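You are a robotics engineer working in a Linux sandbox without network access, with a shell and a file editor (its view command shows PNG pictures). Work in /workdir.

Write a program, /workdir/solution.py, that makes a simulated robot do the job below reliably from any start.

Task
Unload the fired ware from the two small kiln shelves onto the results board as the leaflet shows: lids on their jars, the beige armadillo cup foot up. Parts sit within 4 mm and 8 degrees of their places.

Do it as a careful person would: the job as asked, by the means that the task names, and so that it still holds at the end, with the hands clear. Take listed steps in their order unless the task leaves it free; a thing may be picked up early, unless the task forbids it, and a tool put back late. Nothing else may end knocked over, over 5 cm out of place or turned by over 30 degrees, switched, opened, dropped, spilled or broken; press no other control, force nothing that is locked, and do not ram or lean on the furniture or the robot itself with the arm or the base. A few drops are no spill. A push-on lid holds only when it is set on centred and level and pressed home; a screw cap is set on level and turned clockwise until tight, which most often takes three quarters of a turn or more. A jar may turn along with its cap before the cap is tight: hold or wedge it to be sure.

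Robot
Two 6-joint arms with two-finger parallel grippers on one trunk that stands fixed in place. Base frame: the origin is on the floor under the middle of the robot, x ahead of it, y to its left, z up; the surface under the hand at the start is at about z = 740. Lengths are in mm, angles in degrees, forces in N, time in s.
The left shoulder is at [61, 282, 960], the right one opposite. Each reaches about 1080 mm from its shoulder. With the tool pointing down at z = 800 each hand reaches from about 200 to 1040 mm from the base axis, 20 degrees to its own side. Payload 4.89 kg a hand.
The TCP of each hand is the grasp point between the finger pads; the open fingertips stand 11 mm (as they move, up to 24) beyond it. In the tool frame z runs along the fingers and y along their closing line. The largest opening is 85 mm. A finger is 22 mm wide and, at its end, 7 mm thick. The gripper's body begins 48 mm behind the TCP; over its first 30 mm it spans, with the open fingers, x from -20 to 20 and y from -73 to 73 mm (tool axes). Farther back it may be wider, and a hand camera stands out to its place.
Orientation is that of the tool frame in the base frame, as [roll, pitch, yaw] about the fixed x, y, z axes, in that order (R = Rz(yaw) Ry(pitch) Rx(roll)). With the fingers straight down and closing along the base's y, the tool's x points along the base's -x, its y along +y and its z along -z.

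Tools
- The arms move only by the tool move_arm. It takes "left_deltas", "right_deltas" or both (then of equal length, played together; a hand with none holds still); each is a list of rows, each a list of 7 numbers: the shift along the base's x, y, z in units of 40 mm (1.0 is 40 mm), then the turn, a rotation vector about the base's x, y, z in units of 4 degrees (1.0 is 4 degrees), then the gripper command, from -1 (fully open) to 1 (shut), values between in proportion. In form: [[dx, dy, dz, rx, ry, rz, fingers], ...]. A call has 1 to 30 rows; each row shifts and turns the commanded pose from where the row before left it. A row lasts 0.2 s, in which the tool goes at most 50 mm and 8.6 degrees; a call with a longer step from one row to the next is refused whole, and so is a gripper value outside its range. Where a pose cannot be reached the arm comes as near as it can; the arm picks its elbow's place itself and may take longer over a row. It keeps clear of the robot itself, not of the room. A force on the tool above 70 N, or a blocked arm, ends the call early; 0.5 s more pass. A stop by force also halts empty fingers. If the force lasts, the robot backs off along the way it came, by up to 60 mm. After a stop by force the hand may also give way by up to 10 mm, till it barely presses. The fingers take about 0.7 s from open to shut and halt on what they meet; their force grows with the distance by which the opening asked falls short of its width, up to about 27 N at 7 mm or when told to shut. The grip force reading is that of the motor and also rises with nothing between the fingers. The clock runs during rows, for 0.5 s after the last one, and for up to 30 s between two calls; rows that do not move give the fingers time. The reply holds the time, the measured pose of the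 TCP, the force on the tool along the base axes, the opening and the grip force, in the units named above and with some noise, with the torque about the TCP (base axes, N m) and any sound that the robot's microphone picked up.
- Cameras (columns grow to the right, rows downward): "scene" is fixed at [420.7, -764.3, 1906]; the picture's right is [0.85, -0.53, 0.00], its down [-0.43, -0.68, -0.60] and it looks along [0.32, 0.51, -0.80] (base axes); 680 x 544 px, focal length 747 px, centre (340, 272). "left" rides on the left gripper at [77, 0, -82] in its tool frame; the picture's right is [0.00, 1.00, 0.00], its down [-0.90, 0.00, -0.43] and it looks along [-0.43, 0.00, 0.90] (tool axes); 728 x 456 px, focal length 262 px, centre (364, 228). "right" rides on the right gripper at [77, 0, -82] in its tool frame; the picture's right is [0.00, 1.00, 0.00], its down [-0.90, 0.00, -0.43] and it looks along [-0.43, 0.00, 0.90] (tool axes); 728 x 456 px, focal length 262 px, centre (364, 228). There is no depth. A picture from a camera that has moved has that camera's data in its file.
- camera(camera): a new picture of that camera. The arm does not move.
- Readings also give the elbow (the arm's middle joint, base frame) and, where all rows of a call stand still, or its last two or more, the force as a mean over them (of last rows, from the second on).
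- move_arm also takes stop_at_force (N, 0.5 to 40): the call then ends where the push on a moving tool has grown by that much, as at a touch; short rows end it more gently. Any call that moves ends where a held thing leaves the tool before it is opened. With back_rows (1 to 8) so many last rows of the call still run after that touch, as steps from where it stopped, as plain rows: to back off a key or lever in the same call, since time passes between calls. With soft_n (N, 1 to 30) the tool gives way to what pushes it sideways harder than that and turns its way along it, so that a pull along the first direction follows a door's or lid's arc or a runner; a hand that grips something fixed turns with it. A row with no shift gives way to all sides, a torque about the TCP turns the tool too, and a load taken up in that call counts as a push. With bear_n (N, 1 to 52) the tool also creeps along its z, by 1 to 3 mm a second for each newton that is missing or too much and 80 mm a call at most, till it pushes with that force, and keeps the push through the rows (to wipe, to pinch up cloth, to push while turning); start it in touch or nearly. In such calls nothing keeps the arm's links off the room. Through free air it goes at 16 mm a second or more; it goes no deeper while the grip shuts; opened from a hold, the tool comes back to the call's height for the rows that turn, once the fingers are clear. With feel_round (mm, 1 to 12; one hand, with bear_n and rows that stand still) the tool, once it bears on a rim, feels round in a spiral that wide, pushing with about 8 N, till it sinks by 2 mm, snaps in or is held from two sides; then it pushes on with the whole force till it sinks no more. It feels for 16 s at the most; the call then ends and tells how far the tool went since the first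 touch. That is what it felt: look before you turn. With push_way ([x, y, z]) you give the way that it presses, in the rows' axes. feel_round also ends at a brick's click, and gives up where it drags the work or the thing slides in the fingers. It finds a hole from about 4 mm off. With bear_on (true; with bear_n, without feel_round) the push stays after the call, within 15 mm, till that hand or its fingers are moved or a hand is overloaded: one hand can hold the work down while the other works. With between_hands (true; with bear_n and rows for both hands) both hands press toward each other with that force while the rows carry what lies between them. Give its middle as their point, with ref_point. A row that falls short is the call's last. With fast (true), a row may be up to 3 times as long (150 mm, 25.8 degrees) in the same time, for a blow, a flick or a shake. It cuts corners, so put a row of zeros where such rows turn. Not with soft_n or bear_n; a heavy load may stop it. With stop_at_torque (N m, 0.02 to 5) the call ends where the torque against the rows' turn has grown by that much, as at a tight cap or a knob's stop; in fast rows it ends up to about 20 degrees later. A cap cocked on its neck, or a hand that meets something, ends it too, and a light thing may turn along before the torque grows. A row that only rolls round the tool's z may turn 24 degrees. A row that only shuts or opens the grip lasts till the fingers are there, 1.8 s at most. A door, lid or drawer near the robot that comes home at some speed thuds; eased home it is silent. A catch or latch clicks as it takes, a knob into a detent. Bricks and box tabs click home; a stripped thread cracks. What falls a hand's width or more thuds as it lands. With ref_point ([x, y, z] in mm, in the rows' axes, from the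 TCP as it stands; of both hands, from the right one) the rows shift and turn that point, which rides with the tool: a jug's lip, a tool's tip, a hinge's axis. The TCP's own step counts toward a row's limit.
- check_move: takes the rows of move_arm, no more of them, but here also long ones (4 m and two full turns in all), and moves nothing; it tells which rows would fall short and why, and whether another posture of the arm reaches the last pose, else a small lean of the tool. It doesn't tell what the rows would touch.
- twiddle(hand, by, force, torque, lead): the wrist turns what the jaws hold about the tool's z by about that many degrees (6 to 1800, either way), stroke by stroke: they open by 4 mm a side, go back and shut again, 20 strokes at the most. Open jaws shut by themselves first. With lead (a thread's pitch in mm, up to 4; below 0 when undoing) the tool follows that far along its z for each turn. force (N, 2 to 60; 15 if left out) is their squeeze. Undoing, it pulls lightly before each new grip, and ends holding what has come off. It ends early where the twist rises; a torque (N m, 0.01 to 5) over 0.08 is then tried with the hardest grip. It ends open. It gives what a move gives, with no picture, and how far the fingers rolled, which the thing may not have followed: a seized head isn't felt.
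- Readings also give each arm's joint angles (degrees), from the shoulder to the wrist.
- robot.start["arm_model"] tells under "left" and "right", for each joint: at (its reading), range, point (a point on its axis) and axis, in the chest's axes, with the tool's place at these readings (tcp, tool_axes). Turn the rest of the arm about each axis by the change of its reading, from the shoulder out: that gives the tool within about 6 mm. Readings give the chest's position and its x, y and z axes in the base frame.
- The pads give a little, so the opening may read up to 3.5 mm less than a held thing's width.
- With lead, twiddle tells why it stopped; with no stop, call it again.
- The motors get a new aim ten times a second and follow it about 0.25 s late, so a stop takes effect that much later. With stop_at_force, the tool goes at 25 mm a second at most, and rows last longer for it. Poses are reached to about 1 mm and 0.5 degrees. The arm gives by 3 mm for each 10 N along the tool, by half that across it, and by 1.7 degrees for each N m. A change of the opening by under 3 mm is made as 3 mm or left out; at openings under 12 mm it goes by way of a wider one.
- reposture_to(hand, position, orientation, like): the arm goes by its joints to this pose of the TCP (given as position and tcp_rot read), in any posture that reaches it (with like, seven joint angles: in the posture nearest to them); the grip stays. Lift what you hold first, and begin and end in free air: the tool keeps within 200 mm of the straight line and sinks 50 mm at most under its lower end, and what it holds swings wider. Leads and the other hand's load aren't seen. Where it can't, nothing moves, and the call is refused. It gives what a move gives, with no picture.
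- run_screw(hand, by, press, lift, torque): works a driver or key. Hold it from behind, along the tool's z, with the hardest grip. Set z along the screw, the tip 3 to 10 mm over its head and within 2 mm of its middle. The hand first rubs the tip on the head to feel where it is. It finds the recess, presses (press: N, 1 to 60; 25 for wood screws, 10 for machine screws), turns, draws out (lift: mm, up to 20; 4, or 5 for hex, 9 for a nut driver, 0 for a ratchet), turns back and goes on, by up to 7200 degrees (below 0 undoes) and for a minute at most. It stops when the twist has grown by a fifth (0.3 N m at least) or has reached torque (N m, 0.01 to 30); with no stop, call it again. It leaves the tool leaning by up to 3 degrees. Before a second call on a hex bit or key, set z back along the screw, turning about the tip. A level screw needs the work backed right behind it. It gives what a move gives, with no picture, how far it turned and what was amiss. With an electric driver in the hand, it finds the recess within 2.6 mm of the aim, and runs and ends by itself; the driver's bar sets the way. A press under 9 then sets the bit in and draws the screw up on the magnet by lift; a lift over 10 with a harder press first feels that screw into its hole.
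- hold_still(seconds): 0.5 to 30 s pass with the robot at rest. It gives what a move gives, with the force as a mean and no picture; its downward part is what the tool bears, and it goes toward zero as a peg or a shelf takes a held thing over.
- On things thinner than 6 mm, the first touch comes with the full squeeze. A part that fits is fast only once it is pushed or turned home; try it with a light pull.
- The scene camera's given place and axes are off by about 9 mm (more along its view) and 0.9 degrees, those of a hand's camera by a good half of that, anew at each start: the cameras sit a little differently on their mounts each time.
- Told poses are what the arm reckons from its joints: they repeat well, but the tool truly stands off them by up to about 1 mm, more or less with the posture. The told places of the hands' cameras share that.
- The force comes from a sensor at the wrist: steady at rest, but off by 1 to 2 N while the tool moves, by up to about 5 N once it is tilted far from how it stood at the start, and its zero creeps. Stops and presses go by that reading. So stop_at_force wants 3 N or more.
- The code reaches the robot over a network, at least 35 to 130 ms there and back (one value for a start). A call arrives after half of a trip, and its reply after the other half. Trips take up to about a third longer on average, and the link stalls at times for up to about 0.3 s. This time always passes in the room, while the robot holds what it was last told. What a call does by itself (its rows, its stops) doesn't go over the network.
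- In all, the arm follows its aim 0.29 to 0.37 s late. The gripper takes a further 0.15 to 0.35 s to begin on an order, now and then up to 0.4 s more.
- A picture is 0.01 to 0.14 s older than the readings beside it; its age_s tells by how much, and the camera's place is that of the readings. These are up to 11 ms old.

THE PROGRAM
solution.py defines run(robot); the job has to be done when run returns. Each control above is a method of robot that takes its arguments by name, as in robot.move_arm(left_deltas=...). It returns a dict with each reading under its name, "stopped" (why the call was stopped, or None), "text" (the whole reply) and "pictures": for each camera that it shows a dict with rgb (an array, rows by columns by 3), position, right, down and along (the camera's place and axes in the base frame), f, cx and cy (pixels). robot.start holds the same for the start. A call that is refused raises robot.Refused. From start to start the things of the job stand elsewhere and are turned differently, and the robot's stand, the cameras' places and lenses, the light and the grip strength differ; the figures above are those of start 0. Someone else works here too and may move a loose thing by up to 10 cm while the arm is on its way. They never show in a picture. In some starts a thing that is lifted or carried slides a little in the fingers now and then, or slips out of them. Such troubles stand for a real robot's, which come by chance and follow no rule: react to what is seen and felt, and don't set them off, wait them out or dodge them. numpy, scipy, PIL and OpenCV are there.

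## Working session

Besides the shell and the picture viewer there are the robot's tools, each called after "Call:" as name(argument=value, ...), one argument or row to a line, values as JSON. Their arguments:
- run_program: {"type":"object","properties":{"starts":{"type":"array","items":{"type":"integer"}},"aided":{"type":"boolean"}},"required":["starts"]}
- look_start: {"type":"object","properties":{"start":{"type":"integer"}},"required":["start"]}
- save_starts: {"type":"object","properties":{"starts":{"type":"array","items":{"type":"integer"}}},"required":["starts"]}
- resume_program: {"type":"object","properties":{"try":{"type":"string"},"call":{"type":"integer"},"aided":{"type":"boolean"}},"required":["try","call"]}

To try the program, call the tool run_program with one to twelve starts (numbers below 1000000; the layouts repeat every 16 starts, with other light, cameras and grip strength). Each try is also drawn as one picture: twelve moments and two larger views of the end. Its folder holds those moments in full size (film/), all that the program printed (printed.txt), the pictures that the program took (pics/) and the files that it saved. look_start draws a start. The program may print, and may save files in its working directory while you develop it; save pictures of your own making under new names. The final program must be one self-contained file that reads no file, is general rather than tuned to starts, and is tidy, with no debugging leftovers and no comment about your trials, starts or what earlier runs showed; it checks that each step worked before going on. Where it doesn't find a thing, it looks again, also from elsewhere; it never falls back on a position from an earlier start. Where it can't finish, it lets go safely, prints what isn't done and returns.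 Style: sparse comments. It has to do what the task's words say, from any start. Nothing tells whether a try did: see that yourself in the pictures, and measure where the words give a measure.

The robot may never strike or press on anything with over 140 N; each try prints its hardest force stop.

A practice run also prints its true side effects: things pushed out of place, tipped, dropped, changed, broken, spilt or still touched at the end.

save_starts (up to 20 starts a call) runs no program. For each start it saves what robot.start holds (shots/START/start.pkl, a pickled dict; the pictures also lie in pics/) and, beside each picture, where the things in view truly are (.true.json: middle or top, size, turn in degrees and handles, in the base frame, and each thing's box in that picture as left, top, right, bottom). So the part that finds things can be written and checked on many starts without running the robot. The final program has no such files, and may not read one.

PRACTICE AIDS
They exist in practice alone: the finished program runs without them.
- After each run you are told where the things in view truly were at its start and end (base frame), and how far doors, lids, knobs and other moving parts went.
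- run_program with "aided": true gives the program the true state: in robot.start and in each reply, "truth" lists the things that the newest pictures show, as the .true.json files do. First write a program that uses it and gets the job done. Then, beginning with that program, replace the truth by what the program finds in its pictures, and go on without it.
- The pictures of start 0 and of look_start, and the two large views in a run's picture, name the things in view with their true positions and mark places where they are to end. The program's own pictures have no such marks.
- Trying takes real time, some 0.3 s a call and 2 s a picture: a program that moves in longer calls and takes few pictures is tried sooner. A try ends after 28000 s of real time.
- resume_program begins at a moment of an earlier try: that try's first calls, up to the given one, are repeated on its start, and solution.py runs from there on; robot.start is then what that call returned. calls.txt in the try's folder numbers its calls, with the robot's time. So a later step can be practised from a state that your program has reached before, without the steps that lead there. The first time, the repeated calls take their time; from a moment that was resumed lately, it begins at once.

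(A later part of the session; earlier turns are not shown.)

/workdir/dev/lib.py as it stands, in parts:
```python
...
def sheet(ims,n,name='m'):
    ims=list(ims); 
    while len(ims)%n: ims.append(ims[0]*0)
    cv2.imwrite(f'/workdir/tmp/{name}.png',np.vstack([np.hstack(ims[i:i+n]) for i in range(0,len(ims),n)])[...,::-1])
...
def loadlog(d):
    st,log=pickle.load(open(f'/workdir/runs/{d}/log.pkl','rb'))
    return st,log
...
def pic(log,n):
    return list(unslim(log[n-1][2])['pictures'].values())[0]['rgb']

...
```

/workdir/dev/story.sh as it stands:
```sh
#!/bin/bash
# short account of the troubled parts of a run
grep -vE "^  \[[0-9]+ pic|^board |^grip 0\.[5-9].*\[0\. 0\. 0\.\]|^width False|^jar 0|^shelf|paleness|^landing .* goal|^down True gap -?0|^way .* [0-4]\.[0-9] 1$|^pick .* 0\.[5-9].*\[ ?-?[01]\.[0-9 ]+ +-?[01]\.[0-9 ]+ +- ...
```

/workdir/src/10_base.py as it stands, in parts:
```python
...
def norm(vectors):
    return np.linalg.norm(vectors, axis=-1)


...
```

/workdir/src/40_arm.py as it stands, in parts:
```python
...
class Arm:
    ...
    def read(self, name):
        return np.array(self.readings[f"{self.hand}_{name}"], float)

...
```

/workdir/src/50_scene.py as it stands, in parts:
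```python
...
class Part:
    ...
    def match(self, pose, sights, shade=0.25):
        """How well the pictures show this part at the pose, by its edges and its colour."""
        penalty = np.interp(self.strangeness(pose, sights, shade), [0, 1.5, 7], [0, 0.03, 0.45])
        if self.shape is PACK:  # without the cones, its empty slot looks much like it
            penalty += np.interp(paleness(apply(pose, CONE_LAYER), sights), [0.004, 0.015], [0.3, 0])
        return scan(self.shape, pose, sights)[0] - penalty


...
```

```bash
cd /workdir && cat src/70_job.py
```

```text
CRUISE = 856.0
DETOUR = 3.0
EMPTY = 6.0
TRIES = 10
# A lid goes on edge first: its tilt, and the shift toward the wall and the height of its skirt's lowest point.
SCOOP = [(15, -5, 13), (15, -4, 6), (15, 0, 4.5), (7.5, 1.6, 4), (0, 1.9, 3.5), (0, 0, 2)]


class Job:
    def __init__(self, robot):
        readings = dict(robot.start)
        self.arms = {hand: Arm(robot, hand, readings) for hand in SIDE}
        self.scene = Scene()

    # Moving about

    def park(self, arm):
        if norm(arm.tool[0] - arm.rest[0]) > 10:
            self.travel(arm, arm.rest)

    def carried(self, arm):
        """Points of what the arm holds, in the tool frame, and how far it may slide down without falling."""
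        for part in self.scene.held():
            if part.arm is arm:
                return apply(part.grip, part.shape.hull), min(22, part.shape.height / 2)
        return np.zeros((1, 3)), 0

    def travel(self, arm, end, alone=True):
        """Goes up, across above everything on the way, and down."""
        if alone and end is not arm.rest:
            self.park(self.arms[OTHER[arm.hand]])
        load, slide = self.carried(arm)
        path = between(arm.hand, arm.aim, end, np.linspace(0, 1, 20 + int(norm(end[0] - arm.aim[0]) / 10)))[0]
        body = np.hstack([body_of(arm.hand, path, gripper_cloud(round(max(arm.width, arm.opening)))),
                          apply(path, load) - slide * UP])
        lifts = CRUISE - body[..., 2].min(1)
        if self.scene.leaflet is not None:
            lifts = np.maximum(lifts, self.scene.relief().lifts(body)[-1])
        height = (path[0][:, 2] + lifts).max()
        arm.go(*[shifted(pose, UP * max(0, height - pose[0][2])) for pose in (arm.aim, end)], end,
               step=36 if slide else 46)

    def view_from(self, arm, tool):
        """A picture from this pose, or from as near to it as the arm reaches."""
        inward = (arm.rest[0] - [300, 0, 0] - tool[0]) * [1, 1, 0]
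        while posture(arm.hand, tool)[0] > 795:
            tool = shifted(tool, 10 * inward / norm(inward))
        turns = [moved(tool, np.r_[0, 0, 0, 0, 0, angle], tool[0]) for angle in (0, 10, -10, 20, -20, 30, -30)]
        self.travel(arm, next((pose for pose in turns if abs(posture(arm.hand, pose)[1]) < 166
                               and posture(arm.hand, pose)[0] < 805), tool))
        return arm.look()

    # Finding things

    def find_board(self):
        for hand, x, y, z in [("right", 700, 150, 1030), ("left", 700, 150, 1030), ("right", 800, 50, 1060),
                              ("left", 620, 50, 1080)]:
            arm = self.arms[hand]
            view = self.view_from(arm, (np.array([x, y * arm.side, z], float), attitude(10 * arm.side, 25)))
            score, pose = find_plate(BOARD, [self.scene.sight(view)], np.array([810, 0, BOARD_TOP]), 220,
                                     np.arange(-135, -44, 2.5))
            note("board found %.2f" % score, pose[0], yaw_of(pose[1]))
            if score > 0.5:
                return pose
        raise Trouble("the results board was not found")

    def set_up(self):
        """Finds the board and sets up both cameras on it."""
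        board, views = self.find_board(), {}
        for hand in ("right", "left"):
            arm = self.arms[hand]
            stations = [(-130, 150, 1030, 10, 25), (-40, 20, 920, 0, 25), (-10, 40, 880, 10, 10),
                        (-20, 40, 880, 60, 0), (-40, 40, 900, 120, -15)]
            views[hand] = [self.view_from(arm, (np.array([board[0][0] + x, board[0][1] + y * arm.side, z]),
                                                attitude(heading * arm.side, lean)))
                           for x, y, z, heading, lean in stations]
        board, mounts = calibrate(board, views)
        note("set up", [round(float(scan(BOARD, board, [(view, view.free)])[0]), 2) for hand in views for view in views[hand]])
        if min(scan(BOARD, board, [(view, view.free)])[0] for hand in views for view in views[hand]) < 0.4:
            raise Trouble("the cameras do not agree on the board")
        self.scene.board = board
        wood = apply(board, grid(np.arange(-190, 191, 10), np.arange(-100, 101, 10), [0]))
        for hand, arm in self.arms.items():
            arm.mount = mounts[hand]
            arm.white = np.median(np.vstack([view.colours(wood, view.free) for view in views[hand]]), 0) / BOARD_COLOUR

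    def find_leaflet(self):
        """Finds the leaflet's stand. If it does not show, the hands keep clear of the space behind the board."""
        behind = compose(self.scene.board, (np.array([0, 145, TABLE_TOP - BOARD_TOP]), np.eye(3)))
        for hand, y in (("left", 120), ("left", 0), ("right", -120)):
            view = self.view_from(self.arms[hand], (np.array([720, behind[0][1] + y, 1020]), attitude(0, 65)))
            score, pose = find_plate(LEAFLET, [(view, view.free)], behind[0] + [80, 0, 0], 180, np.arange(-129, -50, 3))
            note("leaflet %.2f" % score, pose[0], yaw_of(pose[1]))
            if score > 0.55:
                return pose
        return behind

    def look_round(self, arm, point):
        views = [self.view_from(arm, viewpoint(point + UP * 20, attitude(heading * arm.side, lean), 310))
                 for heading, lean in ((30, 32), (60, 10), (90, -12))]
        for view in views:
            self.scene.check_others(view)
        return views

    def survey_shelf(self, arm):
        """Finds the shelf on this arm's side and the ware on it."""
        centre = np.array([840, self.scene.board[0][1] + 360 * arm.side, SHELF_TOP])
        for heading, lean in ((20, 25), (60, 10), (0, 35)):
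            view = self.view_from(arm, viewpoint(centre, attitude(heading * arm.side, lean), 400))
            score, pose = find_plate(SHELF, [self.scene.sight(view)], centre, 170, np.arange(-135, -44, 3))
            note("shelf %.2f" % score, pose[0], yaw_of(pose[1]))
            if score > 0.5:
                views = self.look_round(arm, pose[0])
                pose = fit(SHELF, pose, [(view, view.free) for view in views], [5, 5, 0.01, 0.001, 0.001, 2], (5, 3, 2))
                self.scene.shelves[arm.hand] = np.r_[pose[0][:2], SHELF_TOP], pose[1]
                for least in (0.6, FOUND):
                    self.scene.hunt(apply(pose, grid(np.arange(-99, 100, 3), np.arange(-150, 151, 3), [0])), views, least)
                return

    def look_closely(self, arm, point):
        """Pictures of a point from as many sides as the hand can get to."""
        relief, views = self.scene.relief(), []
        for heading in range(0, 360, 90):
            line = attitude(heading * arm.side, 32)[:, 2]
            tools = viewpoint(point, turn(np.outer(range(0, 360, 10), line)) @ turn(swing(SIGHT, line)), 240)
            tools = shifted(tools, UP * np.maximum(CRUISE + 35 - tools[0][:, 2:], 0))
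            costs = rate(arm.hand, tools, arm.opening, relief)
            if costs.min() < np.inf:
                views.append(self.view_from(arm, one_of(tools, costs.argmin())))
        return views

    def comb(self, part, place, tried):
        """Looks round a place for a lost part, and then closely at what might be it."""
        arm = self.arms["left" if place[1] > self.scene.board[0][1] / 2 else "right"]
        place, spots = np.r_[place[:2], SHELF_TOP], grid(*[np.arange(-168, 169, 3)] * 2, [0])
        views, spots = self.look_round(arm, place), place + spots[norm(spots) < 170]
        self.scene.hunt(spots, views, 0.68)
        enough = len(tried) + 3
        for middle in self.scene.leads(part, spots, views) if part.pose is None else []:
            if part.pose is None and len(tried) < enough and all(norm(middle - other) > 20 for other in tried):
                tried.append(middle)
                note("inspect", middle)
                close = self.look_closely(arm, middle)
                self.scene.identify(part, middle, close + views[:max(0, 3 - len(close))])

    def search(self, part):
        """Looks for a lost part round where it last was, and then on the shelves and all over the table."""
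        note("SEARCH", part.name, part.last_pose and part.last_pose[0])
        for hand, arm in self.arms.items():
            if hand not in self.scene.shelves:
                self.survey_shelf(arm)
        shelves, tried = [pose[0] for pose in self.scene.shelves.values()], []
        places = shelves + list(grid([930, 700], self.scene.board[0][1] + np.arange(-480, 481, 240), [SHELF_TOP]))
        if part.last_pose is not None:
            places = sorted(places + [part.last_pose[0]], key=lambda place: norm((place - part.last_pose[0])[:2]))
        for place in places:
            if part.pose is None:
                self.comb(part, place, tried)
        part.missing = part.pose is None

    def follow_grip(self, part):
        """Looks at how a held part lies in the fingers, and gives the picture."""
        if part.arm.width < EMPTY:
            raise Slip("it has slipped")
        view = part.arm.look()
        pose, score = part.likeness.follow(part.pose, view)
        note("grip %.2f" % score, (apply(pose, part.shape.middle) - part.middle) @ view.tool[1], swing(part.pose[1][:, 2], pose[1][:, 2]) @ view.tool[1])
        if score > 0.35:
            part.grip = compose(inverse(view.tool), pose)
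        return view

    def look(self, arm, part):
        """A picture that checks the grip, the board and the ware round this part."""
        view = self.follow_grip(part) if part.arm is arm else arm.look()
        if not self.scene.follow_board(view):
            self.scene.move_board(self.find_board())
            raise Trouble("the board has moved")
        self.scene.check_others(view, part)
        return view

    # Choosing a way

    def benches(self, part, relief, axes):
        """Free places, the roomiest first, on which a part can wait turned like this."""
        spots = np.vstack([apply(self.scene.board, np.array([[52.0, -80, 0]]))] + [
            apply(pose, grid(np.arange(-60, 61, 30), np.arange(-108, 109, 27), [0])) for pose in self.scene.shelves.values()])
        others = [other.middle for other in self.scene.resting() if other is not part] + [np.zeros(3)]
        room = np.minimum(cKDTree(others).query(spots)[0], 110) - spots[:, 0] / 20
        offset = -axes @ part.shape.middle * [1, 1, 0] - UP * (part.shape.skin @ axes[2]).min()
        poses = []
        for spot in spots[np.argsort(-room)] + offset:
            if all(norm(spot - pose[0]) > 85 for pose in poses):
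                if relief.lifts(apply((spot, axes), part.shape.hull))[2] < 8.5:
                    poses.append((spot, axes))
        return poses

    def stations(self, part, relief, ways):
        """The part's own place, and benches on which it is turned in each of these ways."""
        result = [Station(self.scene.goal(part), False, costs_at(part.shape, self.scene.goal(part), relief), 0.0)]
        for axes in ways:
            nearer = list(result)
            for pose in self.benches(part, relief, axes):
                here = costs_at(part.shape, pose, relief)
                result.append(Station(pose, True, here, best_transfer(part.shape, here, nearer).cost + DETOUR))
        return result

    def route(self, part, *without):
        """The best first grasp for a resting part, and the stations to go on to; None if it is to be handed over."""
        shape, relief, goal = part.shape, self.scene.relief(part, *without), self.scene.goal(part)
        start = costs_at(shape, part.pose, relief)
        lying = min(shape.fallen(), key=lambda pose: abs(pose[1][2, 2]))[1]
        for ways, enough in (([], DETOUR + 2), ([goal[1]], np.inf)):
            stations = self.stations(part, relief, ways)
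            way = best_transfer(shape, start, stations)
            if way.cost < enough:
                return way, stations
        if part.pose[1][:, 2] @ goal[1][:, 2] < -0.5:
            slanted = [np.array([0 if 30 <= slant(grasps) <= 35 else np.inf]) for grasps in grasps_of(shape)]
            way = best_transfer(shape, start, [Station(None, True, dict.fromkeys(SIDE, slanted), 0.0)])
            if way.cost < np.inf:
                return way, None
        if any(np.isfinite(costs).any() for hand in SIDE for costs in start[hand]):
            stations = self.stations(part, relief, [goal[1]] + [yawed(a) @ lying for a in range(0, 360, 60)])
        return best_transfer(shape, start, stations), stations

    def move_away(self, other, part):
        """Moves another part onto a bench far from this one and its place, if it can be grasped."""
        relief, places = self.scene.relief(other), np.array([part.middle, self.scene.goal(part)[0]])
        stations = [Station(pose, True, costs_at(other.shape, pose, relief), 0.0)
                    for pose in self.benches(other, relief, other.pose[1]) if norm(places - pose[0]).min() > 135]
        way = best_transfer(other.shape, costs_at(other.shape, other.pose, relief), stations)
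        if way.cost < np.inf:
            note("CLEAR", other.name)
            other.waits_for, part.waits_for = part, None
            self.pick(other, way)
            self.land(other, stations)
        return way.cost < np.inf

    def clear_way(self, part):
        """Moves away a neighbour that keeps the hands from a part or from its place."""
        places = np.array([part.middle, self.scene.goal(part)[0]])
        distances = {other: norm(places[:1 if self.scene.in_place(other) else 2] - other.middle).min()
                     for other in self.scene.resting() if other is not part and other.name != part.place}
        near = sorted((other for other in distances if distances[other] < 130),
                      key=lambda other: distances[other] - other.shape.height / 2 + 40 * self.scene.in_place(other))
        if self.route(part, *near)[0].cost < np.inf:
            loose = [other for other in near if not self.scene.covered(other)]
            decisive = (other for other in loose if self.route(part, other)[0].cost < np.inf)
            if any(self.move_away(other, part) for other in decisive) or any(self.move_away(other, part) for other in loose):
                return
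        part.tries = TRIES
        raise Trouble("there is no room to grasp it")

    # Picking and placing

    def pick(self, part, way):
        arm = self.arms[way.hand]
        arm.opening = way.grip.width + PLAY
        tool = compose(part.pose, way.grasp)
        tips = apply(tool, UP * tip_length(arm.opening))[2]
        rise = max(45, apply(part.pose, part.shape.hull)[:, 2].max() + 22 - tips)
        self.travel(arm, shifted(tool, UP * rise))
        pose, score = self.scene.refit(part, self.look(arm, part), 8)
        drift = norm(apply(pose, part.shape.middle) - part.middle)
        note("pick", part.name, "%.2f" % score, pose[0], pose[0] - part.pose[0])
        if score < (0.3 if drift < 3 else FOUND):
            part.lose()
            raise Trouble("it is not where it was")
        part.rest_at(pose)
        if drift > 5:
            raise Trouble("it has moved")
        tool = compose(pose, way.grasp)
        if drift > 1.5:
            arm.go(shifted(tool, UP * rise))
        touched = arm.feel(tool, force=5)
        if not touched:
            arm.set_fingers(0)
        note("width", touched, arm.width, arm.read("contact_force"))
        if touched or abs(arm.width - way.grip.width) > 5:
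            arm.set_fingers(way.grip.width + PLAY)
            part.lose()
            arm.rise(rise)
            raise Trouble("the fingers touched something on their way down" if touched else "the fingers missed it")
        part.hold_in(arm, way.grip.height)
        part.likeness = Likeness(part.shape, part.pose, arm.look(), way.grip.height)
        arm.rise(20, step=12)

    def hand_over(self, part, stations):
        """The hand that has the part holds it out, and the other takes it from the far end."""
        giver, taker = part.arm, self.arms[OTHER[part.arm.hand]]
        onward = np.min([[costs.min() + station.later for costs in station.costs[taker.hand]] for station in stations], 0)
        for _ in range(3):
            planned = apply(part.grip, part.shape.middle)
            meeting = best_meeting(giver.hand, part.shape, part.grip, giver.width, onward,
                                   apply(self.scene.board, np.array([0.0, -60, 0])), self.scene.relief())
            if meeting.giver is None:
                raise Trouble("there is no room to turn it over")
            note("meeting %.1f" % meeting.cost, meeting.giver[0], meeting.giver[1][:, 2])
            self.travel(giver, meeting.giver)
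            self.follow_grip(part)
            if norm(apply(part.grip, part.shape.middle) - planned) < 3:
                break
        taker.opening = meeting.grip.width + PLAY

        def taking(back):
            return compose(part.pose, compose(meeting.grasp, (-back * UP, np.eye(3))))

        self.travel(taker, taking(75), alone=False)
        self.follow_grip(part)
        touched = taker.feel(taking(40), taking(0), force=6)
        if not touched:
            taker.set_fingers(0)
        note("taken", touched, taker.width, taker.read("contact_force"), giver.read("contact_force"))
        taken = not touched and abs(taker.width - meeting.grip.width) < 5
        leaver = giver if taken else taker
        if taken:
            part.hold_in(taker, meeting.grip.height)
        leaver.set_fingers(max(leaver.width, meeting.grip.width * (not taken)) + PLAY)
        leaver.go(compose(leaver.aim, (-75 * UP, np.eye(3))))
        self.park(leaver)
        if not taken:
            raise Trouble("the other hand missed it")
        part.likeness = Likeness(part.shape, part.pose, taker.look(), meeting.grip.height)

    def scoop(self, lid, tool, relief):
        """Tool poses that dip one edge of the lid into its jar, slide it to the wall and level it."""
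        ways = []
        for side in (1, -1):
            toward = side * np.cross(tool[1][:, 1], UP)
            edge = compose(tool, lid.grip)[0] + SKIRT_RADIUS * toward
            ways.append([moved(tool, np.r_[shift * toward + height * UP, tilt * np.cross(UP, toward)], edge)
                         for tilt, shift, height in SCOOP])
        return min(ways, key=lambda way: rate(lid.arm.hand, stacked(way[2:3]), lid.arm.width, relief)[0])

    def find_mouth(self, jar, view):
        if jar.rests is not None:
            pose, score = self.scene.refit(jar, view, 4)
            note("jar %.2f" % score, pose[0], pose[0] - jar.pose[0])
            if score > 0.3:
                return jar.rest_at(pose)
            jar.lose()
        raise Trouble("its jar is not in its place")

    def land(self, part, stations):
        """Sets a held part down on the best of these stations."""
        relief = self.scene.relief()
        options = [(*best_landing(part, station.pose, relief), station) for station in stations]
        tool, cost, station = min(options, key=lambda option: option[1] + option[2].later, default=(None, np.inf, None))
        if np.isinf(cost) or np.isinf(station.later):
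            raise Trouble("it cannot be set down as it is held")
        note("landing", part.name, station.pose[0] if station.bench else "goal", "%.1f" % cost)
        self.set_down(part, tool, station.pose if station.bench else None)

    def set_down(self, part, tool, bench):
        """Sets a held part on a bench, or else on its place, with the tool about at this pose."""
        arm, scene = part.arm, self.scene
        entry = PEG_HEIGHT if bench or part.shape is RING else RECESS_DEPTH
        on_jar = part.shape is LID and not bench

        def aim(rise):
            if on_jar and scene.parts[part.place].rests is None:
                raise Trouble("its jar is not in its place")
            target, held = bench or scene.goal(part), compose(tool, part.grip)
            axes = target[1] if part.shape is PACK else turn(swing(held[1][:, 2], target[1][:, 2])) @ held[1]
            return compose((target[0] + UP * rise, axes), inverse(part.grip))

        load, slide = self.carried(arm)
        high = max(CRUISE + slide - apply(tool, load)[:, 2].min(), entry + 30)
        if on_jar:
            self.travel(arm, shifted(aim(high), 50 * np.cross(tool[1][:, 1], UP)))
            self.find_mouth(scene.parts[part.place], self.look(arm, part))
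        self.travel(arm, aim(high))
        self.look(arm, part)
        for _ in range(2):
            for _ in range(3):
                relief = scene.relief()
                if not bench and np.isinf(rate(arm.hand, stacked([aim(1.5)]), arm.width + PLAY - 4, relief)[0]):
                    raise Trouble("it has shifted too far in the fingers")
                arm.go(aim(entry + 8), step=20)
                self.look(arm, part)
                if norm(aim(entry + 8)[0] - arm.aim[0]) < 2.5:
                    break
            way = self.scoop(part, aim(0), relief) if on_jar else [aim(entry + 4)]
            touched = arm.feel(*way, aim(-15 if bench else -4), force=4)
            gap = arm.tool[0][2] - aim(0)[0][2]
            note("down", touched, "gap %.1f" % gap, arm.read("contact_force"), arm.width)
            if arm.width < EMPTY:
                raise Slip("it has slipped")
            if gap < 3.5 or bench:
                return self.let_go(part, compose(aim(0), part.grip), sure=abs(gap) < 4.5)
            arm.rise(8)
        raise Trouble("it does not go home")

    def let_go(self, part, pose, sure):
        """Opens the fingers, lifts them clear and looks at how the part has come to rest."""
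        arm = part.arm
        arm.set_fingers(arm.width + PLAY)
        part.rest_at(pose)
        arm.rise(55)
        view = self.look(arm, part)
        seen, score = self.scene.refit(part, view, 4, [3, 3, 2, 3, 3, 3])
        note("placed", part.name, "%.2f" % score, apply(seen, part.shape.middle) - part.middle, "tilt %.1f" % angle_between(seen[1][:, 2], pose[1][:, 2]))
        if not sure or score < 0.35 or angle_between(seen[1][:, 2], pose[1][:, 2]) > 7:
            part.lose()
        else:
            part.rest_at(self.scene.refit(part, view, 4)[0])

    def leave(self, part):
        """Gives up a part that has slipped, unless the fingers have caught it again in the air."""
        arm = part.arm
        arm.set_fingers(0)
        note("after slip", arm.width, arm.tool[0])
        if arm.width > EMPTY:
            if not arm.feel(shifted(arm.aim, -8 * UP), force=3):
                return
            arm.set_fingers(arm.width + PLAY)
        part.lose()
        arm.rise(55)
        arm.opening = 85.0

    def put_aside(self, part):
        """Empties the hand onto a bench: upright or foot up if it can be, else turned as it is."""
        relief = self.scene.relief()
        ways = (self.scene.board[1], 0), (turn([180, 0, 0]), 5), (part.pose[1], 20)
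        self.land(part, [Station(pose, True, None, later) for axes, later in ways
                         for pose in self.benches(part, relief, axes)])

    # The job

    def advance(self, part):
        """Brings a part to its place, or to a bench on the way there."""
        for other in self.scene.lost():
            if other.pose is None and not other.missing:
                self.search(other)
        if part.pose is None or (part.shape is LID and not self.scene.in_place(self.scene.parts[part.place])):
            part.tries = TRIES
        elif strays := self.scene.strays_on(part):
            if not self.move_away(strays[0], part):
                part.waits_for, strays[0].waits_for = strays[0], None
        elif part is self.due():
            way, stations = self.route(part)
            note("way", part.name, way.hand, "%.1f" % way.cost, stations and len(stations))
            if np.isinf(way.cost):
                return self.clear_way(part)
            self.pick(part, way)
            if stations is None:
                stations = self.stations(part, self.scene.relief(), [self.scene.goal(part)[1]])
                self.hand_over(part, stations)
            self.land(part, stations)

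    def undone(self):
        return [part for part in self.scene.parts.values() if not self.scene.in_place(part)]

    def due(self):
        """The part in a hand, or else the first in the leaflet's order still to be tried, or the one it waits for."""
        open_parts = [part for part in self.undone() if part.tries < TRIES]
        part = next(iter(self.scene.held() + open_parts), None)
        for _ in open_parts:
            if part.arm is None and part.waits_for in open_parts:
                part = part.waits_for
        return part

    def work(self):
        slipped = False
        while part := self.due():
            note("=====", part.name, self.arms["left"].readings["t"])
            try:
                if part.arm is None:
                    self.advance(part)
                elif slipped or part.arm.width < EMPTY:
                    self.leave(part)
                else:
                    self.put_aside(part)
                slipped = False
            except FAULTS as fault:
                note("TROUBLE", str(fault) if isinstance(fault, Trouble) else __import__("traceback").format_exc())
                print(f"{part.name}: {fault}")
                slipped = isinstance(fault, Slip)
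            part.tries += 1
            if part.arm and part.tries > TRIES + 4:
                raise Trouble(f"the {part.name} cannot be set down")

    def review(self):
        for arm in self.arms.values():
            half = self.scene.board[0] + [0, 100 * arm.side, 30]
            self.scene.check_others(self.view_from(arm, viewpoint(half, attitude(20 * arm.side, 15), 260)))

    def survey(self):
        for attempts_left in (2, 1, 0):
            try:
                self.park(self.arms["left"])
                self.set_up()
                self.scene.leaflet = self.find_leaflet()
                for arm in self.arms.values():
                    self.survey_shelf(arm)
                return
            except FAULTS as fault:
                note("TROUBLE", repr(fault))
                if not attempts_left:
                    raise
                print(f"Looking again: {fault}")

    def do(self):
        self.survey()
        for _ in range(3):
            for part in self.undone():
                part.tries, part.missing, part.waits_for = 0, False, None
            if self.undone():
                self.work()
                self.review()

    def withdraw(self, arm):
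        """Lowers what the hand still holds till it is borne, lets go, and takes the hand clear."""
        for part in self.scene.held():
            if part.arm is arm:
                arm.feel(shifted(arm.aim, UP * (TABLE_TOP - 5 - apply(part.pose, part.shape.hull)[:, 2].min())), force=4)
                arm.set_fingers(arm.width + PLAY)
                part.lose()
                arm.rise(55)
        self.park(arm)


def run(robot):
    job = Job(robot)
    for step in (job.do, *(partial(job.withdraw, arm) for arm in job.arms.values())):
        try:
            step()
        except FAULTS as fault:
            note("TROUBLE", __import__("traceback").format_exc())
            print(f"Stopped: {fault}")
    undone = [part.name for part in job.undone()]
    print("Not done: " + ", ".join(undone) if undone else "All the ware is in its place.")
```

```bash
cd /workdir && ls runs | tr '\n' ' '; echo; grep -c "board has moved" runs/*/notes.txt | grep -v ":0"; python3 - <<'E'
import glob,re,numpy as np
rows=[]
for f in glob.glob('/workdir/runs/01[3-6]*/notes.txt'):
    for l in open(f):
        m=re.match(r'board (-?[\d.]+) shown ([\d.]+) \[(.*)\]',l)
        if m: rows.append((float(m[1]),float(m[2]),np.linalg.norm([float(x) for x in m[3].split()])))
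r=np.array(rows);print(len(r))
for lo,hi in ((.2,.3),(.3,.4),(.4,.5),(.5,.7),(.7,1.1)):
    s=r[(r[:,1]>=lo)&(r[:,1]<hi)]
    print(lo,hi,len(s),np.percentile(s[:,0],[0,.5,2,10,50]).round(2),np.percentile(s[:,2],[50,90,99,100]).round(1))
E
```

```text
002_start0 003_start0 004_start0 005_start0 006_start1 006_start10 006_start11 006_start12 006_start2 006_start3 006_start4 006_start5 006_start6 006_start7 006_start8 006_start9 007_start0 008_start0 009_start1 009_start2 009_start3 009_start4 010_start10 010_start5 010_start6 010_start7 010_start8 010_start9 011_start2 011_start5 011_start6 011_start8 012_start16 012_start17 012_start18 012_start19 012_start20 012_start21 012_start22 012_start23 012_start27 012_start28 012_start29 012_start8 013_start1 013_start14 013_start7 014_start10 014_start14 014_start15 014_start16 014_start17 014_start20 014_start23 014_start9 015_start0 015_start1 015_start11 015_start12 015_start13 015_start2 015_start3 015_start4 015_start5 015_start6 015_start7 015_start8 016_start0 016_start1 016_start10 016_start11 016_start14 016_start15 016_start2 016_start3 016_start4 016_start5 016_start6 016_start9 
runs/012_start21/notes.txt:2
runs/015_start7/notes.txt:1
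runs/016_start4/notes.txt:12
1668
0.2 0.3 579 [0.31 0.31 0.57 0.71 0.82] [0.3 0.9 2.5 3.1]
0.3 0.4 332 [0.38 0.55 0.69 0.75 0.83] [0.3 0.7 1.5 2.2]
0.4 0.5 284 [0.55 0.57 0.71 0.77 0.82] [0.3 0.7 1.2 3.2]
0.5 0.7 108 [0.59 0.62 0.66 0.77 0.83] [0.4 0.9 1.3 1.8]
0.7 1.1 4 [0.85 0.85 0.85 0.85 0.86] [0.4 0.6 0.7 0.7]
```

```bash
cd /workdir && cat runs/016_start4/printed.txt | head -60; ls runs/016_start4 | head -20; cat shots/0/pics/*scene*.true.json 2>/dev/null | head -c 1500
```

```text
DROPPED blue lid [ 873. -249.  888.]
blue lid: it has slipped
blue lid: its jar is not in its place
DROPPED white vase [941. 161. 919.]
white vase: it has slipped
white vase: there is no room to grasp it
DROPPED beige cup [789.  19. 951.]
beige cup: it has slipped
beige cup: the board has moved
beige cup: the board has moved
beige cup: the board has moved
beige cup: the board has moved
beige cup: the board has moved
beige cup: the board has moved
beige cup: the board has moved
beige cup: the board has moved
beige cup: the board has moved
beige cup: the board has moved
beige cup: the board has moved
beige cup: the board has moved
Stopped: the beige cup cannot be set down
  [399 ['heard: crash']]
Not done: white vase, rust cup, beige cup, cream ring, yellow ring, orange ring, dark ring, cone pack
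calls 402 real 1453
calls.txt
film
film.png
log.pkl
notes.txt
pics
printed.txt
solution.py
{"time_s": 0.0, "things": [{"name": "results board", "centre": [867.0, -39.0, 763.0], "size": [400.0, 226.0, 46.0], "yaw": -90.0, "tilt": 0, "foot_top_z": [740.0, 786.0], "box": [272, 185, 449, 389]}, {"name": "armadillo cup", "centre": [802.0, -357.0, 787.0], "size": [58.0, 58.0, 44.0], "yaw": -85.0, "tilt": 0, "foot_top_z": [765.0, 809.0], "box": [390, 398, 424, 434]}, {"name": "armadillo cup", "centre": [876.0, 361.0, 787.0], "size": [58.0, 58.0, 44.0], "yaw": -92.0, "tilt": 0, "foot_top_z": [765.0, 809.0], "box": [228, 121, 253, 148]}, {"name": "armadillo cup", "centre": [782.0, 234.0, 787.0], "size": [58.0, 58.0, 44.0], "yaw": -92.0, "tilt": 0, "foot_top_z": [765.0, 809.0], "box": [215, 175, 237, 184]}, {"name": "armadillo cup", "centre": [892.0, -349.0, 787.0], "size": [58.0, 58.0, 44.0], "yaw": -85.0, "tilt": 0, "foot_top_z": [765.0, 809.0], "box": [432, 368, 465, 403]}, {"name": "spice jar", "centre": [971.0, 228.0, 792.0], "size": [54.0, 54.0, 55.0], "yaw": -92.0, "tilt": 0, "foot_top_z": [765.0, 820.0], "box": [298, 137, 325, 172]}, {"name": "spice jar lid", "centre": [904.0, -478.0, 781.0], "size": [56.0, 56.0, 32.0], "yaw": -175.0, "tilt": 0, "foot_top_z": [765.0, 796.0], "handles": [[904.0, -478.0, 793.0]], "box": [485, 432, 521, 467]}, {"name": "spice jar", "centre": [992.0, -339.0, 792.0], "size": [54.0, 54.0, 55.0], "yaw": -85.0, "tilt": 0, "foot_top_z": [765.0, 820.0], "box": [475, 331, 512, 373]}, {"name": "spice jar lid", "centre": [876.0, 231.0, 781.0], "s
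```

```bash
cd /workdir && grep -B6 -A6 "board has moved" runs/012_start21/notes.txt | cut -c1-150 | head -50; echo ------; dev/story.sh 016_start4 | sed -n 1,110p
```

```text
meeting 27.9 [ 793.  -115.4  859. ] [-0.4  0.9 -0.2]
  [222 pic right]
grip 0.61 [0. 0. 0.] [0. 0. 0.]
board 0.39 shown 0.16 [-0.4  1.3  0. ]
  [224 pic right]
board found 0.77 [ 849.3 -103.1  761.8] -90.42337215054108
TROUBLE the board has moved
  [226 pic right]
grip 0.68 [0. 0. 0.] [0. 0. 0.]
board 0.75 shown 0.20 [ 0.8 -0.3  0. ]
  [228 pic right]
grip 0.65 [0. 0. 0.] [0. 0. 0.]
board 0.78 shown 0.15 [-0.1 -0.1  0. ]
--
meeting 29.1 [ 793.6 -115.6  859.2] [-0.3  0.9 -0.2]
  [240 pic right]
grip 0.64 [0. 0. 0.] [0. 0. 0.]
board 0.37 shown 0.16 [-1.2  1.3  0. ]
  [242 pic right]
board found 0.80 [ 849.6 -103.2  761.9] -90.49661265939964
TROUBLE the board has moved
  [244 pic right]
grip 0.77 [0. 0. 0.] [0. 0. 0.]
board 0.74 shown 0.20 [ 0.3 -0.6  0. ]
  [246 pic right]
grip 0.76 [0. 0. 0.] [0. 0. 0.]
board 0.75 shown 0.16 [0.4 0.5 0. ]
------
===== blue jar 96.9
===== black jar 130.4
way black jar right 5.6 6
===== amber jar 167.1
===== blue lid 203.4
DROPPED blue lid [ 873.3 -249.2  888. ]
TROUBLE it has slipped
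===== blue lid 226.2
after slip 0.0 [ 867.1 -245.5  918.9]
===== blue lid 229.3
SEARCH blue lid [ 872.7 -248.8  872.2]
leads [('0.66', [852.0, -299.0, 792.0]), ('0.44', [866.0, -304.0, 781.0]), ('0.35', [745.0, -337.0, 780.0]), ('0.28', [743.0,
inspect [ 851.9 -299.3  792. ]
   hunt blue lid 0.64 [ 851.9 -299.3  792.3] [-0.9  0.1  0.5]
way blue lid right 14.3 6
pick blue lid 0.78 [ 866.  -300.6  784.8] [0.4 0.  0.2]
jar -0.09 [928.3  79.2 754. ] [-1.5 -3.4 -0. ]
TROUBLE its jar is not in its place
===== blue lid 291.2
landing blue lid [763.1 -29.7 762. ] 4.4
down True gap -1.9 [-2.9  0.7  0.3] 56.0
===== blue jar 310.2
SEARCH blue jar [929.9  82.5 754. ]
   hunt blue jar 0.60 [930.2  81.5 789.5] [0. 0. 1.]
leads [('0.85', [930.0, 82.0, 780.0]), ('0.84', [930.0, 83.0, 780.0]), ('0.74', [930.0, 83.0, 780.0]), ('0.40', [931.0, 83.0,
inspect [930.   82.5 780.3]
   hunt blue jar 0.75 [930.1  82.2 781.5] [0. 0. 1.]
===== blue lid 345.3
===== black lid 379.0
===== amber lid 407.6
weak black lid 0.40 shown 1.00
grip 0.77 [-0.1 -0.4 -0.5] [1.3 0.2 0.9]
===== white vase 438.8
  [201 TEXT ['heard: thud']]
DROPPED white vase [941.  160.7 918.9]
TROUBLE it has slipped
===== white vase 457.0
after slip 0.0 [936.2 158.  963.5]
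===== white vase 460.1
SEARCH white vase [941.  160.7 878.1]
leads [('0.65', [938.0, 218.0, 780.0]), ('0.29', [951.0, 202.0, 772.0]), ('0.26', [940.0, 218.0, 761.0]), ('0.25', [930.0, 20
inspect [937.8 218.  780.2]
   hunt white vase 0.68 [937.8 217.8 778.2] [ 0.4  0.7 -0.5]
way white vase None inf 9
TROUBLE there is no room to grasp it
===== teal vase 496.8
===== green cup 537.5
pick green cup 0.87 [ 806.  -293.2  765. ] [-3.6  0.6 -0. ]
===== rust cup 564.9
===== red cup 595.0
===== beige cup 619.7
way beige cup right 1.2 None
pick beige cup 0.83 [ 899.8 -312.2  765. ] [ 2.  -0.7 -0. ]
meeting 26.6 [782.4   8.8 865.5] [ 0.8  0.5 -0.3]
DROPPED beige cup [789.4  18.7 950.7]
TROUBLE it has slipped
===== beige cup 648.8
after slip 0.0 [782.2   8.1 954.2]
===== beige cup 651.9
SEARCH beige cup [800.1  37.1 945. ]
leads [('0.41', [804.0, 86.0, 784.0]), ('0.36', [813.0, 93.0, 794.0]), ('0.36', [809.0, 89.0, 785.0]), ('0.35', [809.0, 90.0,
inspect [803.7  86.3 784.2]
   hunt beige cup 0.54 [803.8  85.9 786.1] [0.8 0.5 0.4]
way beige cup None inf 10
CLEAR rust cup
landing rust cup [742.5 334.3 765. ] 0.3
===== beige cup 755.6
way beige cup left 24.1 8
pick beige cup 0.45 [786.   73.2 777.6] [-0.8 -1.1 -0.3]
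landing beige cup [761.3 452.8 809.3] 6.7
grip 0.43 [0. 0. 0.] [0. 0. 0.]
TROUBLE the board has moved
===== beige cup 783.2
landing beige cup [761.3 452.8 809.3] 6.7
grip 0.44 [0.5 0.3 0.6] [-0.1 -0.7  0.2]
TROUBLE the board has moved
===== beige cup 800.8
landing beige cup [761.3 452.8 809.3] 6.6
grip 0.42 [0. 0. 0.] [0. 0. 0.]
TROUBLE the board has moved
===== beige cup 818.2
landing beige cup [761.3 452.8 809.3] 6.6
grip 0.40 [0. 0. 0.] [0. 0. 0.]
TROUBLE the board has moved
===== beige cup 835.9
landing beige cup [761.3 452.8 809.3] 6.6
grip 0.44 [0. 0. 0.] [0. 0. 0.]
TROUBLE the board has moved
===== beige cup 853.6
landing beige cup [761.3 452.8 809.3] 6.6
grip 0.41 [0. 0. 0.] [0. 0. 0.]
TROUBLE the board has moved
===== beige cup 871.2
landing beige cup [761.3 452.8 809.3] 6.6
grip 0.45 [0. 0. 0.] [0. 0. 0.]
TROUBLE the board has moved
===== beige cup 888.8
landing beige cup [761.3 452.8 809.3] 6.6
grip 0.40 [0. 0. 0.] [0. 0. 0.]
TROUBLE the board has moved
===== beige cup 906.5
landing beige cup [761.3 452.8 809.3] 6.6
grip 0.42 [0. 0. 0.] [0. 0. 0.]
TROUBLE the board has moved
===== beige cup 924.0
landing beige cup [761.3 452.8 809.3] 6.6
grip 0.44 [0. 0. 0.] [0. 0. 0.]
TROUBLE the board has moved
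===== beige cup 941.4
landing beige cup [761.3 452.8 809.3] 6.6
```

```bash
cd /workdir && python3 - <<'E'
import glob,re,numpy as np,collections
G=collections.defaultdict(list);P=collections.defaultdict(list)
for f in glob.glob('/workdir/runs/01[4-6]*/notes.txt'):
    cur=None;goal=False
    for l in open(f):
        m=re.match(r'landing (\w+ \w+) (goal)?',l)
        if m: cur=m[1];goal=bool(m[2])
        m=re.match(r'down (\w+) gap (-?[\d.]+)',l)
        if m and goal: G[cur.split()[1] if cur!='beige cup' else 'beige'].append((float(m[2]),f.split('/')[3],cur,m[1]))
        m=re.match(r'placed (\w+ \w+) (-?[\d.]+) \[(.*)\] tilt ([\d.]+)',l)
        if m and goal: P[cur.split()[1] if cur!='beige cup' else 'beige'].append((float(m[2]),*[float(x) for x in m[3].split()],float(m[4]),f.split('/')[3],cur))
for k,v in G.items():
    g=np.array([x[0] for x in v]);print(k,len(g),np.percentile(g,[0,2,10,50,90,98,100]).round(1),[x for x in v if x[0]>1.2 or x[3]!='True'])
for k,v in P.items():
    g=np.array([x[:5] for x in v]);print(k,len(g),'score',np.percentile(g[:,0],[0,2,50]).round(2),'dz',np.percentile(g[:,3],[0,2,50,98,100]).round(1),'tilt',np.percentile(g[:,4],[50,98,100]).round(1),[x for x in v if abs(x[3])>2 or x[4]>4])
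E
dev/story.sh 016_start14 | grep -n "" | sed -n 1,90p
```

```text
jar 96 [-1.1 -0.5 -0.3  0.   0.2  1.   1.9] [(1.9, '015_start8', 'black jar', 'True')]
lid 94 [-2.1 -1.1 -0.3 -0.   0.4  1.2  2.5] [(2.5, '016_start14', 'blue lid', 'True'), (1.4, '014_start9', 'amber lid', 'True'), (-2.1, '014_start10', 'amber lid', 'False')]
vase 74 [-0.7 -0.4 -0.3  0.   1.8  6.6  8.1] [(4.0, '016_start3', 'white vase', 'True'), (5.0, '016_start3', 'white vase', 'True'), (2.7, '016_start2', 'teal vase', 'True'), (1.4, '016_start6', 'teal vase', 'True'), (8.1, '016_start14', 'teal vase', 'True'), (8.0, '016_start14', 'teal vase', 'True'), (2.0, '015_start5', 'teal vase', 'True'), (2.2, '016_start0', 'white vase', 'True'), (3.1, '016_start9', 'white vase', 'True')]
cup 97 [-1.4 -0.6 -0.3 -0.1  0.2  0.6  1.4] [(1.4, '015_start8', 'rust cup', 'True')]
beige 34 [-3.8 -2.9 -1.8 -0.2  0.7 11.5 11.8] [(-2.0, '015_start11', 'beige cup', 'False'), (-2.0, '015_start6', 'beige cup', 'False'), (-2.4, '016_start6', 'beige cup', 'False'), (11.8, '015_start3', 'beige cup', 'True'), (11.3, '015_start3', 'beige cup', 'True'), (-3.8, '015_start3', 'beige cup', 'False')]
ring 119 [-1.1 -0.5 -0.3 -0.1  0.1  0.3  1.7] [(1.7, '016_start2', 'yellow ring', 'True')]
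pack 25 [-0.3 -0.3 -0.3  0.   0.2  0.6  0.8] []
jar 96 score [0.56 0.59 0.71] dz [-2.3 -1.9  0.   1.1  1.3] tilt [1.6 2.7 2.8] [(0.59, 1.8, 0.1, -2.2, 2.2, '014_start20', 'amber jar'), (0.66, 1.3, 0.2, -2.3, 2.8, '014_start16', 'amber jar')]
lid 94 score [0.54 0.55 0.75] dz [-1.5 -1.5 -0.5  0.5  0.6] tilt [0.4 1.7 2.2] []
vase 70 score [0.69 0.7  0.78] dz [-1.5 -1.2  0.6  1.8  2. ] tilt [0.7 1.7 2.3] []
cup 97 score [0.54 0.59 0.74] dz [-2.5 -2.4 -1.3 -0.4  0.3] tilt [1.4 5.  5.5] [(0.66, 1.3, -0.8, -1.1, 4.9, '016_start3', 'rust cup'), (0.58, 0.5, -0.6, -0.4, 5.0, '015_start6', 'red cup'), (0.65, 0.0, -0.9, -2.1, 1.4, '014_start14', 'red cup'), (0.59, 0.2, 0.2, -0.9, 5.5, '016_start10', 'rust cup'), (0.7, -0.3, -0.2, -2.1, 1.3, '016_start14', 'red cup'), (0.74, -2.2, -0.2, -2.4, 2.1, '014_start23', 'rust cup'), (0.54, -0.8, 0.6, -2.5, 1.2, '016_start15', 'rust cup'), (0.61, 0.4, 0.1, -2.3, 1.4, '016_start5', 'rust cup'), (0.63, -0.8, 1.5, -2.2, 0.8, '016_start5', 'red cup'), (0.75, -0.9, -0.1, -2.4, 1.1, '015_start13', 'rust cup'), (0.72, -0.9, -0.3, -2.1, 1.7, '015_start13', 'red cup'), (0.69, 0.7, -0.7, -1.0, 5.0, '015_start7', 'red cup'), (0.69, -0.0, 0.5, -2.1, 0.2, '014_start15', 'green cup'), (0.65, -1.7, 0.2, -2.3, 1.7, '015_start5', 'rust cup'), (0.69, -0.4, -0.7, -2.5, 0.4, '015_start3', 'red cup')]
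beige 32 score [0.46 0.47 0.58] dz [-1.8 -1.6  0.1  3.   3.3] tilt [1.2 4.2 4.4] [(0.61, 2.9, -0.4, 2.1, 3.0, '015_start11', 'beige cup'), (0.66, -0.6, 0.2, 2.8, 0.8, '014_start14', 'beige cup'), (0.56, 1.4, 0.7, 0.1, 4.1, '016_start2', 'beige cup'), (0.64, -0.5, -0.3, 2.8, 0.7, '016_start14', 'beige cup'), (0.58, 3.2, -1.9, 3.3, 4.4, '016_start5', 'beige cup')]
ring 119 score [0.58 0.63 0.71] dz [-1.9 -1.8 -0.3  0.7  0.8] tilt [0.9 2.2 2.5] []
pack 25 score [0.71 0.71 0.75] dz [0.6 0.6 1.6 2.7 3. ] tilt [1.1 1.8 1.8] [(0.74, -0.3, -0.5, 2.2, 1.2, '015_start7', 'cone pack'), (0.79, 0.1, -0.7, 2.1, 1.1, '015_start2', 'cone pack'), (0.77, 0.1, -1.4, 3.0, 0.8, '015_start1', 'cone pack'), (0.8, -0.5, -1.2, 2.1, 0.9, '016_start1', 'cone pack'), (0.76, -0.1, -1.5, 2.4, 1.2, '015_start3', 'cone pack'), (0.76, 0.5, -1.3, 2.1, 1.2, '014_start20', 'cone pack')]
1:===== blue jar 97.9
2:pick blue jar 0.02 [925.2 281.8 765. ] [ 6.6  9.1 -0. ]
3:TROUBLE it is not where it was
4:===== blue jar 111.8
5:SEARCH blue jar [918.6 272.7 765. ]
6:   hunt blue jar 0.78 [919.  331.9 792.6] [0. 0. 1.]
7:===== black jar 146.5
8:===== amber jar 181.6
9:===== blue lid 211.9
10:DROPPED blue lid [823.   65.  892.2]
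11:TROUBLE it has slipped
12:===== blue lid 231.1
13:after slip 0.0 [820.7  64.6 924.3]
14:===== blue lid 234.2
15:SEARCH blue lid [823.2  64.6 876.7]
16:leads [('0.65', [874.0, 77.0, 805.0]), ('0.54', [874.0, 77.0, 805.0]), ('0.53', [799.0, -109.0, 776.0]), ('0.53', [799.0, -10
17:inspect [874.   76.6 804.7]
18:   hunt blue lid 0.56 [873.   75.4 803.7] [ 0.2 -0.4  0.9]
19:way blue lid left 15.6 6
20:pick blue lid 0.41 [870.6  82.  790.1] [1.3 0.1 0.4]
21:jar -0.26 [870.2  75.4 754. ] [ 0.5 -5.3 -0. ]
22:TROUBLE its jar is not in its place
23:===== blue lid 302.6
24:landing blue lid [714.7 -48.1 762. ] 2.0
25:grip 0.76 [-4.2  0.2  5.1] [ 1.1 -6.1  0.9]
26:grip 0.77 [ 0.4 -0.  -0.7] [ 0.7 -1.   0.7]
27:down True gap 32.8 [0.1 2.8 0.5] 52.0
28:placed blue lid -0.12 [3.4 4.2 0. ] tilt 1.0
29:===== blue jar 316.0
30:SEARCH blue jar [869.7  80.7 754. ]
31:leads [('0.57', [731.0, -34.0, 791.0]), ('0.39', [879.0, -6.0, 774.0]), ('0.32', [880.0, 3.0, 767.0]), ('0.30', [880.0, 2.0, 
32:inspect [731.1 -34.2 790.5]
33:   hunt blue jar 0.76 [730.6 -34.6 789.6] [ 0. -0.  1.]
34:SEARCH blue lid [714.9 -48.2 762. ]
35:   hunt blue lid 0.56 [ 800.3 -107.4  777.7] [-0. -0.  1.]
36:leads [('0.70', [800.0, -108.0, 776.0]), ('0.69', [800.0, -108.0, 776.0]), ('0.68', [800.0, -108.0, 775.0]), ('0.68', [800.0,
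37:inspect [ 799.5 -108.4  776.1]
38:   hunt blue lid 0.73 [ 799.8 -108.4  775. ] [-0.3 -0.2  0.9]
39:===== blue lid 423.7
40:pick blue lid 0.70 [ 803.5 -104.7  759.8] [-0.6  0.4 -0.4]
41:grip 0.87 [-1.7 -0.3  1.4] [ 1.7 -0.6  0.5]
42:down True gap 2.5 [-0.5  1.2  1. ] 20.8
43:===== black lid 452.3
44:weak blue lid 0.37 shown 0.73
45:pick black lid 0.81 [823.  269.8 765. ] [-0.  0. -0.]
46:===== amber lid 481.4
47:===== white vase 512.4
48:===== teal vase 536.9
49:  [253 TEXT ['heard: thud']]
50:DROPPED teal vase [ 865.  -158.7  918.8]
51:TROUBLE it has slipped
52:===== teal vase 558.3
53:after slip 0.0 [ 861.8 -156.2  963.3]
54:===== teal vase 561.5
55:SEARCH teal vase [ 865.1 -159.   878.1]
56:leads [('0.64', [876.0, -249.0, 770.0]), ('0.64', [876.0, -249.0, 770.0]), ('0.64', [876.0, -249.0, 770.0]), ('0.39', [876.0,
57:inspect [ 875.9 -249.2  769.8]
58:leads [('0.68', [876.0, -248.0, 771.0]), ('0.41', [877.0, -247.0, 766.0]), ('0.39', [876.0, -256.0, 773.0]), ('0.37', [876.0,
59:leads [('0.13', [1066.0, -4.0, 787.0]), ('-0.06', [862.0, -102.0, 783.0]), ('-0.08', [864.0, -107.0, 775.0]), ('-0.11', [862.
60:leads [('0.24', [753.0, -368.0, 775.0]), ('0.24', [768.0, -349.0, 783.0]), ('0.18', [754.0, -368.0, 774.0]), ('0.18', [766.0,
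61:leads [('0.69', [875.0, -248.0, 770.0]), ('0.31', [876.0, -254.0, 763.0]), ('0.27', [876.0, -250.0, 762.0]), ('0.21', [886.0,
62:leads [('-0.15', [793.0, 136.0, 786.0]), ('-0.16', [800.0, 144.0, 770.0]), ('-0.17', [790.0, 133.0, 790.0]), ('-0.19', [799.0
63:leads [('0.29', [889.0, -310.0, 778.0]), ('0.29', [887.0, -315.0, 784.0]), ('0.20', [893.0, -339.0, 823.0]), ('0.18', [891.0,
64:inspect [ 888.5 -310.3  777.8]
65:leads [('0.28', [772.0, -371.0, 783.0]), ('0.26', [774.0, -373.0, 779.0]), ('0.09', [769.0, -438.0, 795.0]), ('0.09', [804.0,
66:inspect [ 771.8 -371.3  783.4]
67:leads [('-0.04', [891.0, 127.0, 778.0]), ('-0.05', [891.0, 127.0, 775.0]), ('-0.07', [870.0, 331.0, 786.0]), ('-0.14', [887.0
68:leads [('0.15', [696.0, 248.0, 766.0]), ('0.14', [696.0, 248.0, 765.0]), ('0.12', [696.0, 248.0, 765.0]), ('0.06', [696.0, 24
69:leads [('0.05', [695.0, 249.0, 766.0]), ('0.01', [773.0, 333.0, 786.0]), ('-0.02', [894.0, 484.0, 764.0]), ('-0.04', [696.0, 
70:leads [('0.21', [851.0, 346.0, 785.0]), ('0.17', [852.0, 349.0, 776.0]), ('0.11', [827.0, 407.0, 791.0]), ('0.09', [816.0, 39
71:leads [('0.15', [806.0, 414.0, 795.0]), ('0.10', [808.0, 416.0, 797.0]), ('0.05', [821.0, 380.0, 783.0]), ('0.01', [813.0, 41
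72:===== green cup 908.6
73:===== rust cup 951.0
74:  [387 TEXT ['heard: thud']]
75:DROPPED rust cup [790.8  42.2 900.3]
76:TROUBLE it has slipped
77:===== rust cup 975.6
78:after slip 0.0 [791.4  42.7 914. ]
79:===== rust cup 978.8
80:SEARCH rust cup [790.7  42.3 878.2]
81:   hunt rust cup 0.57 [787.5  43.1 784.1] [ 0. -0.  1.]
82:leads [('0.79', [790.0, 42.0, 774.0]), ('0.69', [790.0, 42.0, 774.0]), ('0.69', [790.0, 42.0, 774.0]), ('0.69', [789.0, 42.0,
83:inspect [789.8  42.3 773.8]
84:   hunt rust cup 0.72 [790.4  42.4 776.1] [ 0. -0.  1.]
85:===== red cup 1013.8
86:===== beige cup 1042.7
87:way beige cup right 1.0 None
88:meeting 25.8 [742.5  -7.9 843.2] [-0.5  0.7 -0.5]
89:taken False 57.7 [0.3 0.6 2.1] [-1.  -1.4 -0.6]
90:grip 0.49 [0. 0. 0.] [0. 0. 0.]
```

```bash
cd /workdir && grep -n "" runs/016_start14/notes.txt | sed -n '/===== blue lid 423.7/,/===== amber lid/p' | cut -c1-140
```

```text
195:===== blue lid 423.7
196:way blue lid left 1.3 1
197:  [184 pic left]
198:board 0.85 shown 0.50 [-0.5 -0.1 -0. ]
199:pick blue lid 0.70 [ 803.5 -104.7  759.8] [-0.6  0.4 -0.4]
200:width False 20.8 [-0.9  2.2  0.7]
201:  [187 pic left]
202:landing blue lid goal 0.0
203:  [190 pic left]
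204:grip 0.89 [0. 0. 0.] [0. 0. 0.]
205:board 0.86 shown 0.41 [ 0.3  0.6 -0. ]
206:jar 0.71 [868.9  80.9 754. ] [-0.4  0.1  0. ]
207:  [192 pic left]
208:grip 0.87 [-1.7 -0.3  1.4] [ 1.7 -0.6  0.5]
209:board 0.89 shown 0.32 [ 0.3 -0.2 -0. ]
210:  [194 pic left]
211:grip 0.84 [0. 0. 0.] [0. 0. 0.]
212:board 0.89 shown 0.28 [-0.2  0.1 -0. ]
213:down True gap 2.5 [-0.5  1.2  1. ] 20.8
214:  [198 pic left]
215:board 0.92 shown 0.30 [ 0.1 -0.1 -0. ]
216:placed blue lid 0.72 [ 0.1 -0.7 -0. ] tilt 1.8
217:===== black lid 452.3
218:way black lid left 0.1 1
219:  [200 pic left]
220:weak blue lid 0.37 shown 0.73
221:pick black lid 0.81 [823.  269.8 765. ] [-0.  0. -0.]
222:width False 20.8 [-0.4  1.   0.7]
223:  [203 pic left]
224:landing black lid goal 0.1
225:  [206 pic left]
226:grip 0.92 [0. 0. 0.] [0. 0. 0.]
227:board 0.86 shown 0.48 [-0.3 -0.3 -0. ]
228:jar 0.76 [867.8   1.6 754. ] [ 0.   1.1 -0. ]
229:  [208 pic left]
230:grip 0.91 [0. 0. 0.] [0. 0. 0.]
231:board 0.85 shown 0.37 [0.2 0.1 0. ]
232:  [210 pic left]
233:grip 0.92 [0. 0. 0.] [0. 0. 0.]
234:board 0.84 shown 0.35 [-0.1 -0.1  0. ]
235:down True gap -0.2 [-0.3  1.4  1.2] 20.8
236:  [214 pic left]
237:board 0.84 shown 0.37 [-0.1  0.4  0. ]
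238:placed black lid 0.76 [-0.8 -0.1 -0.8] tilt 0.1
239:===== amber lid 481.4
```

```bash
cd /workdir && export OMP_NUM_THREADS=1 && cat > tmp/a.py <<'E'
exec(open('/workdir/dev/lib.py').read())
st,log=loadlog('016_start14')
ims=[]
for n in (190,194,198,200,206,214):
    im=pic(log,n); im=(255*(im/255.)**.7).astype('u1'); ims.append(im)
sheet(ims,2)
for n in range(193,199): 
    r=log[n-1]; print(n,r[0],r[2].get('left_position'),r[2].get('stopped'))
E
python3 tmp/a.py
```

```text
193 move_arm [867.9, 80.6, 866.4] None
194 camera None None
195 move_arm [867.4, 79.9, 853.0] stopped in row 25 (left hand): the force on the tool changed by as much as was asked; the commanded pose now lies on the row's line, as far along as the tool got
196 move_arm [867.4, 79.9, 853.0] None
197 move_arm [866.8, 80.7, 907.9] None
198 camera None None
```

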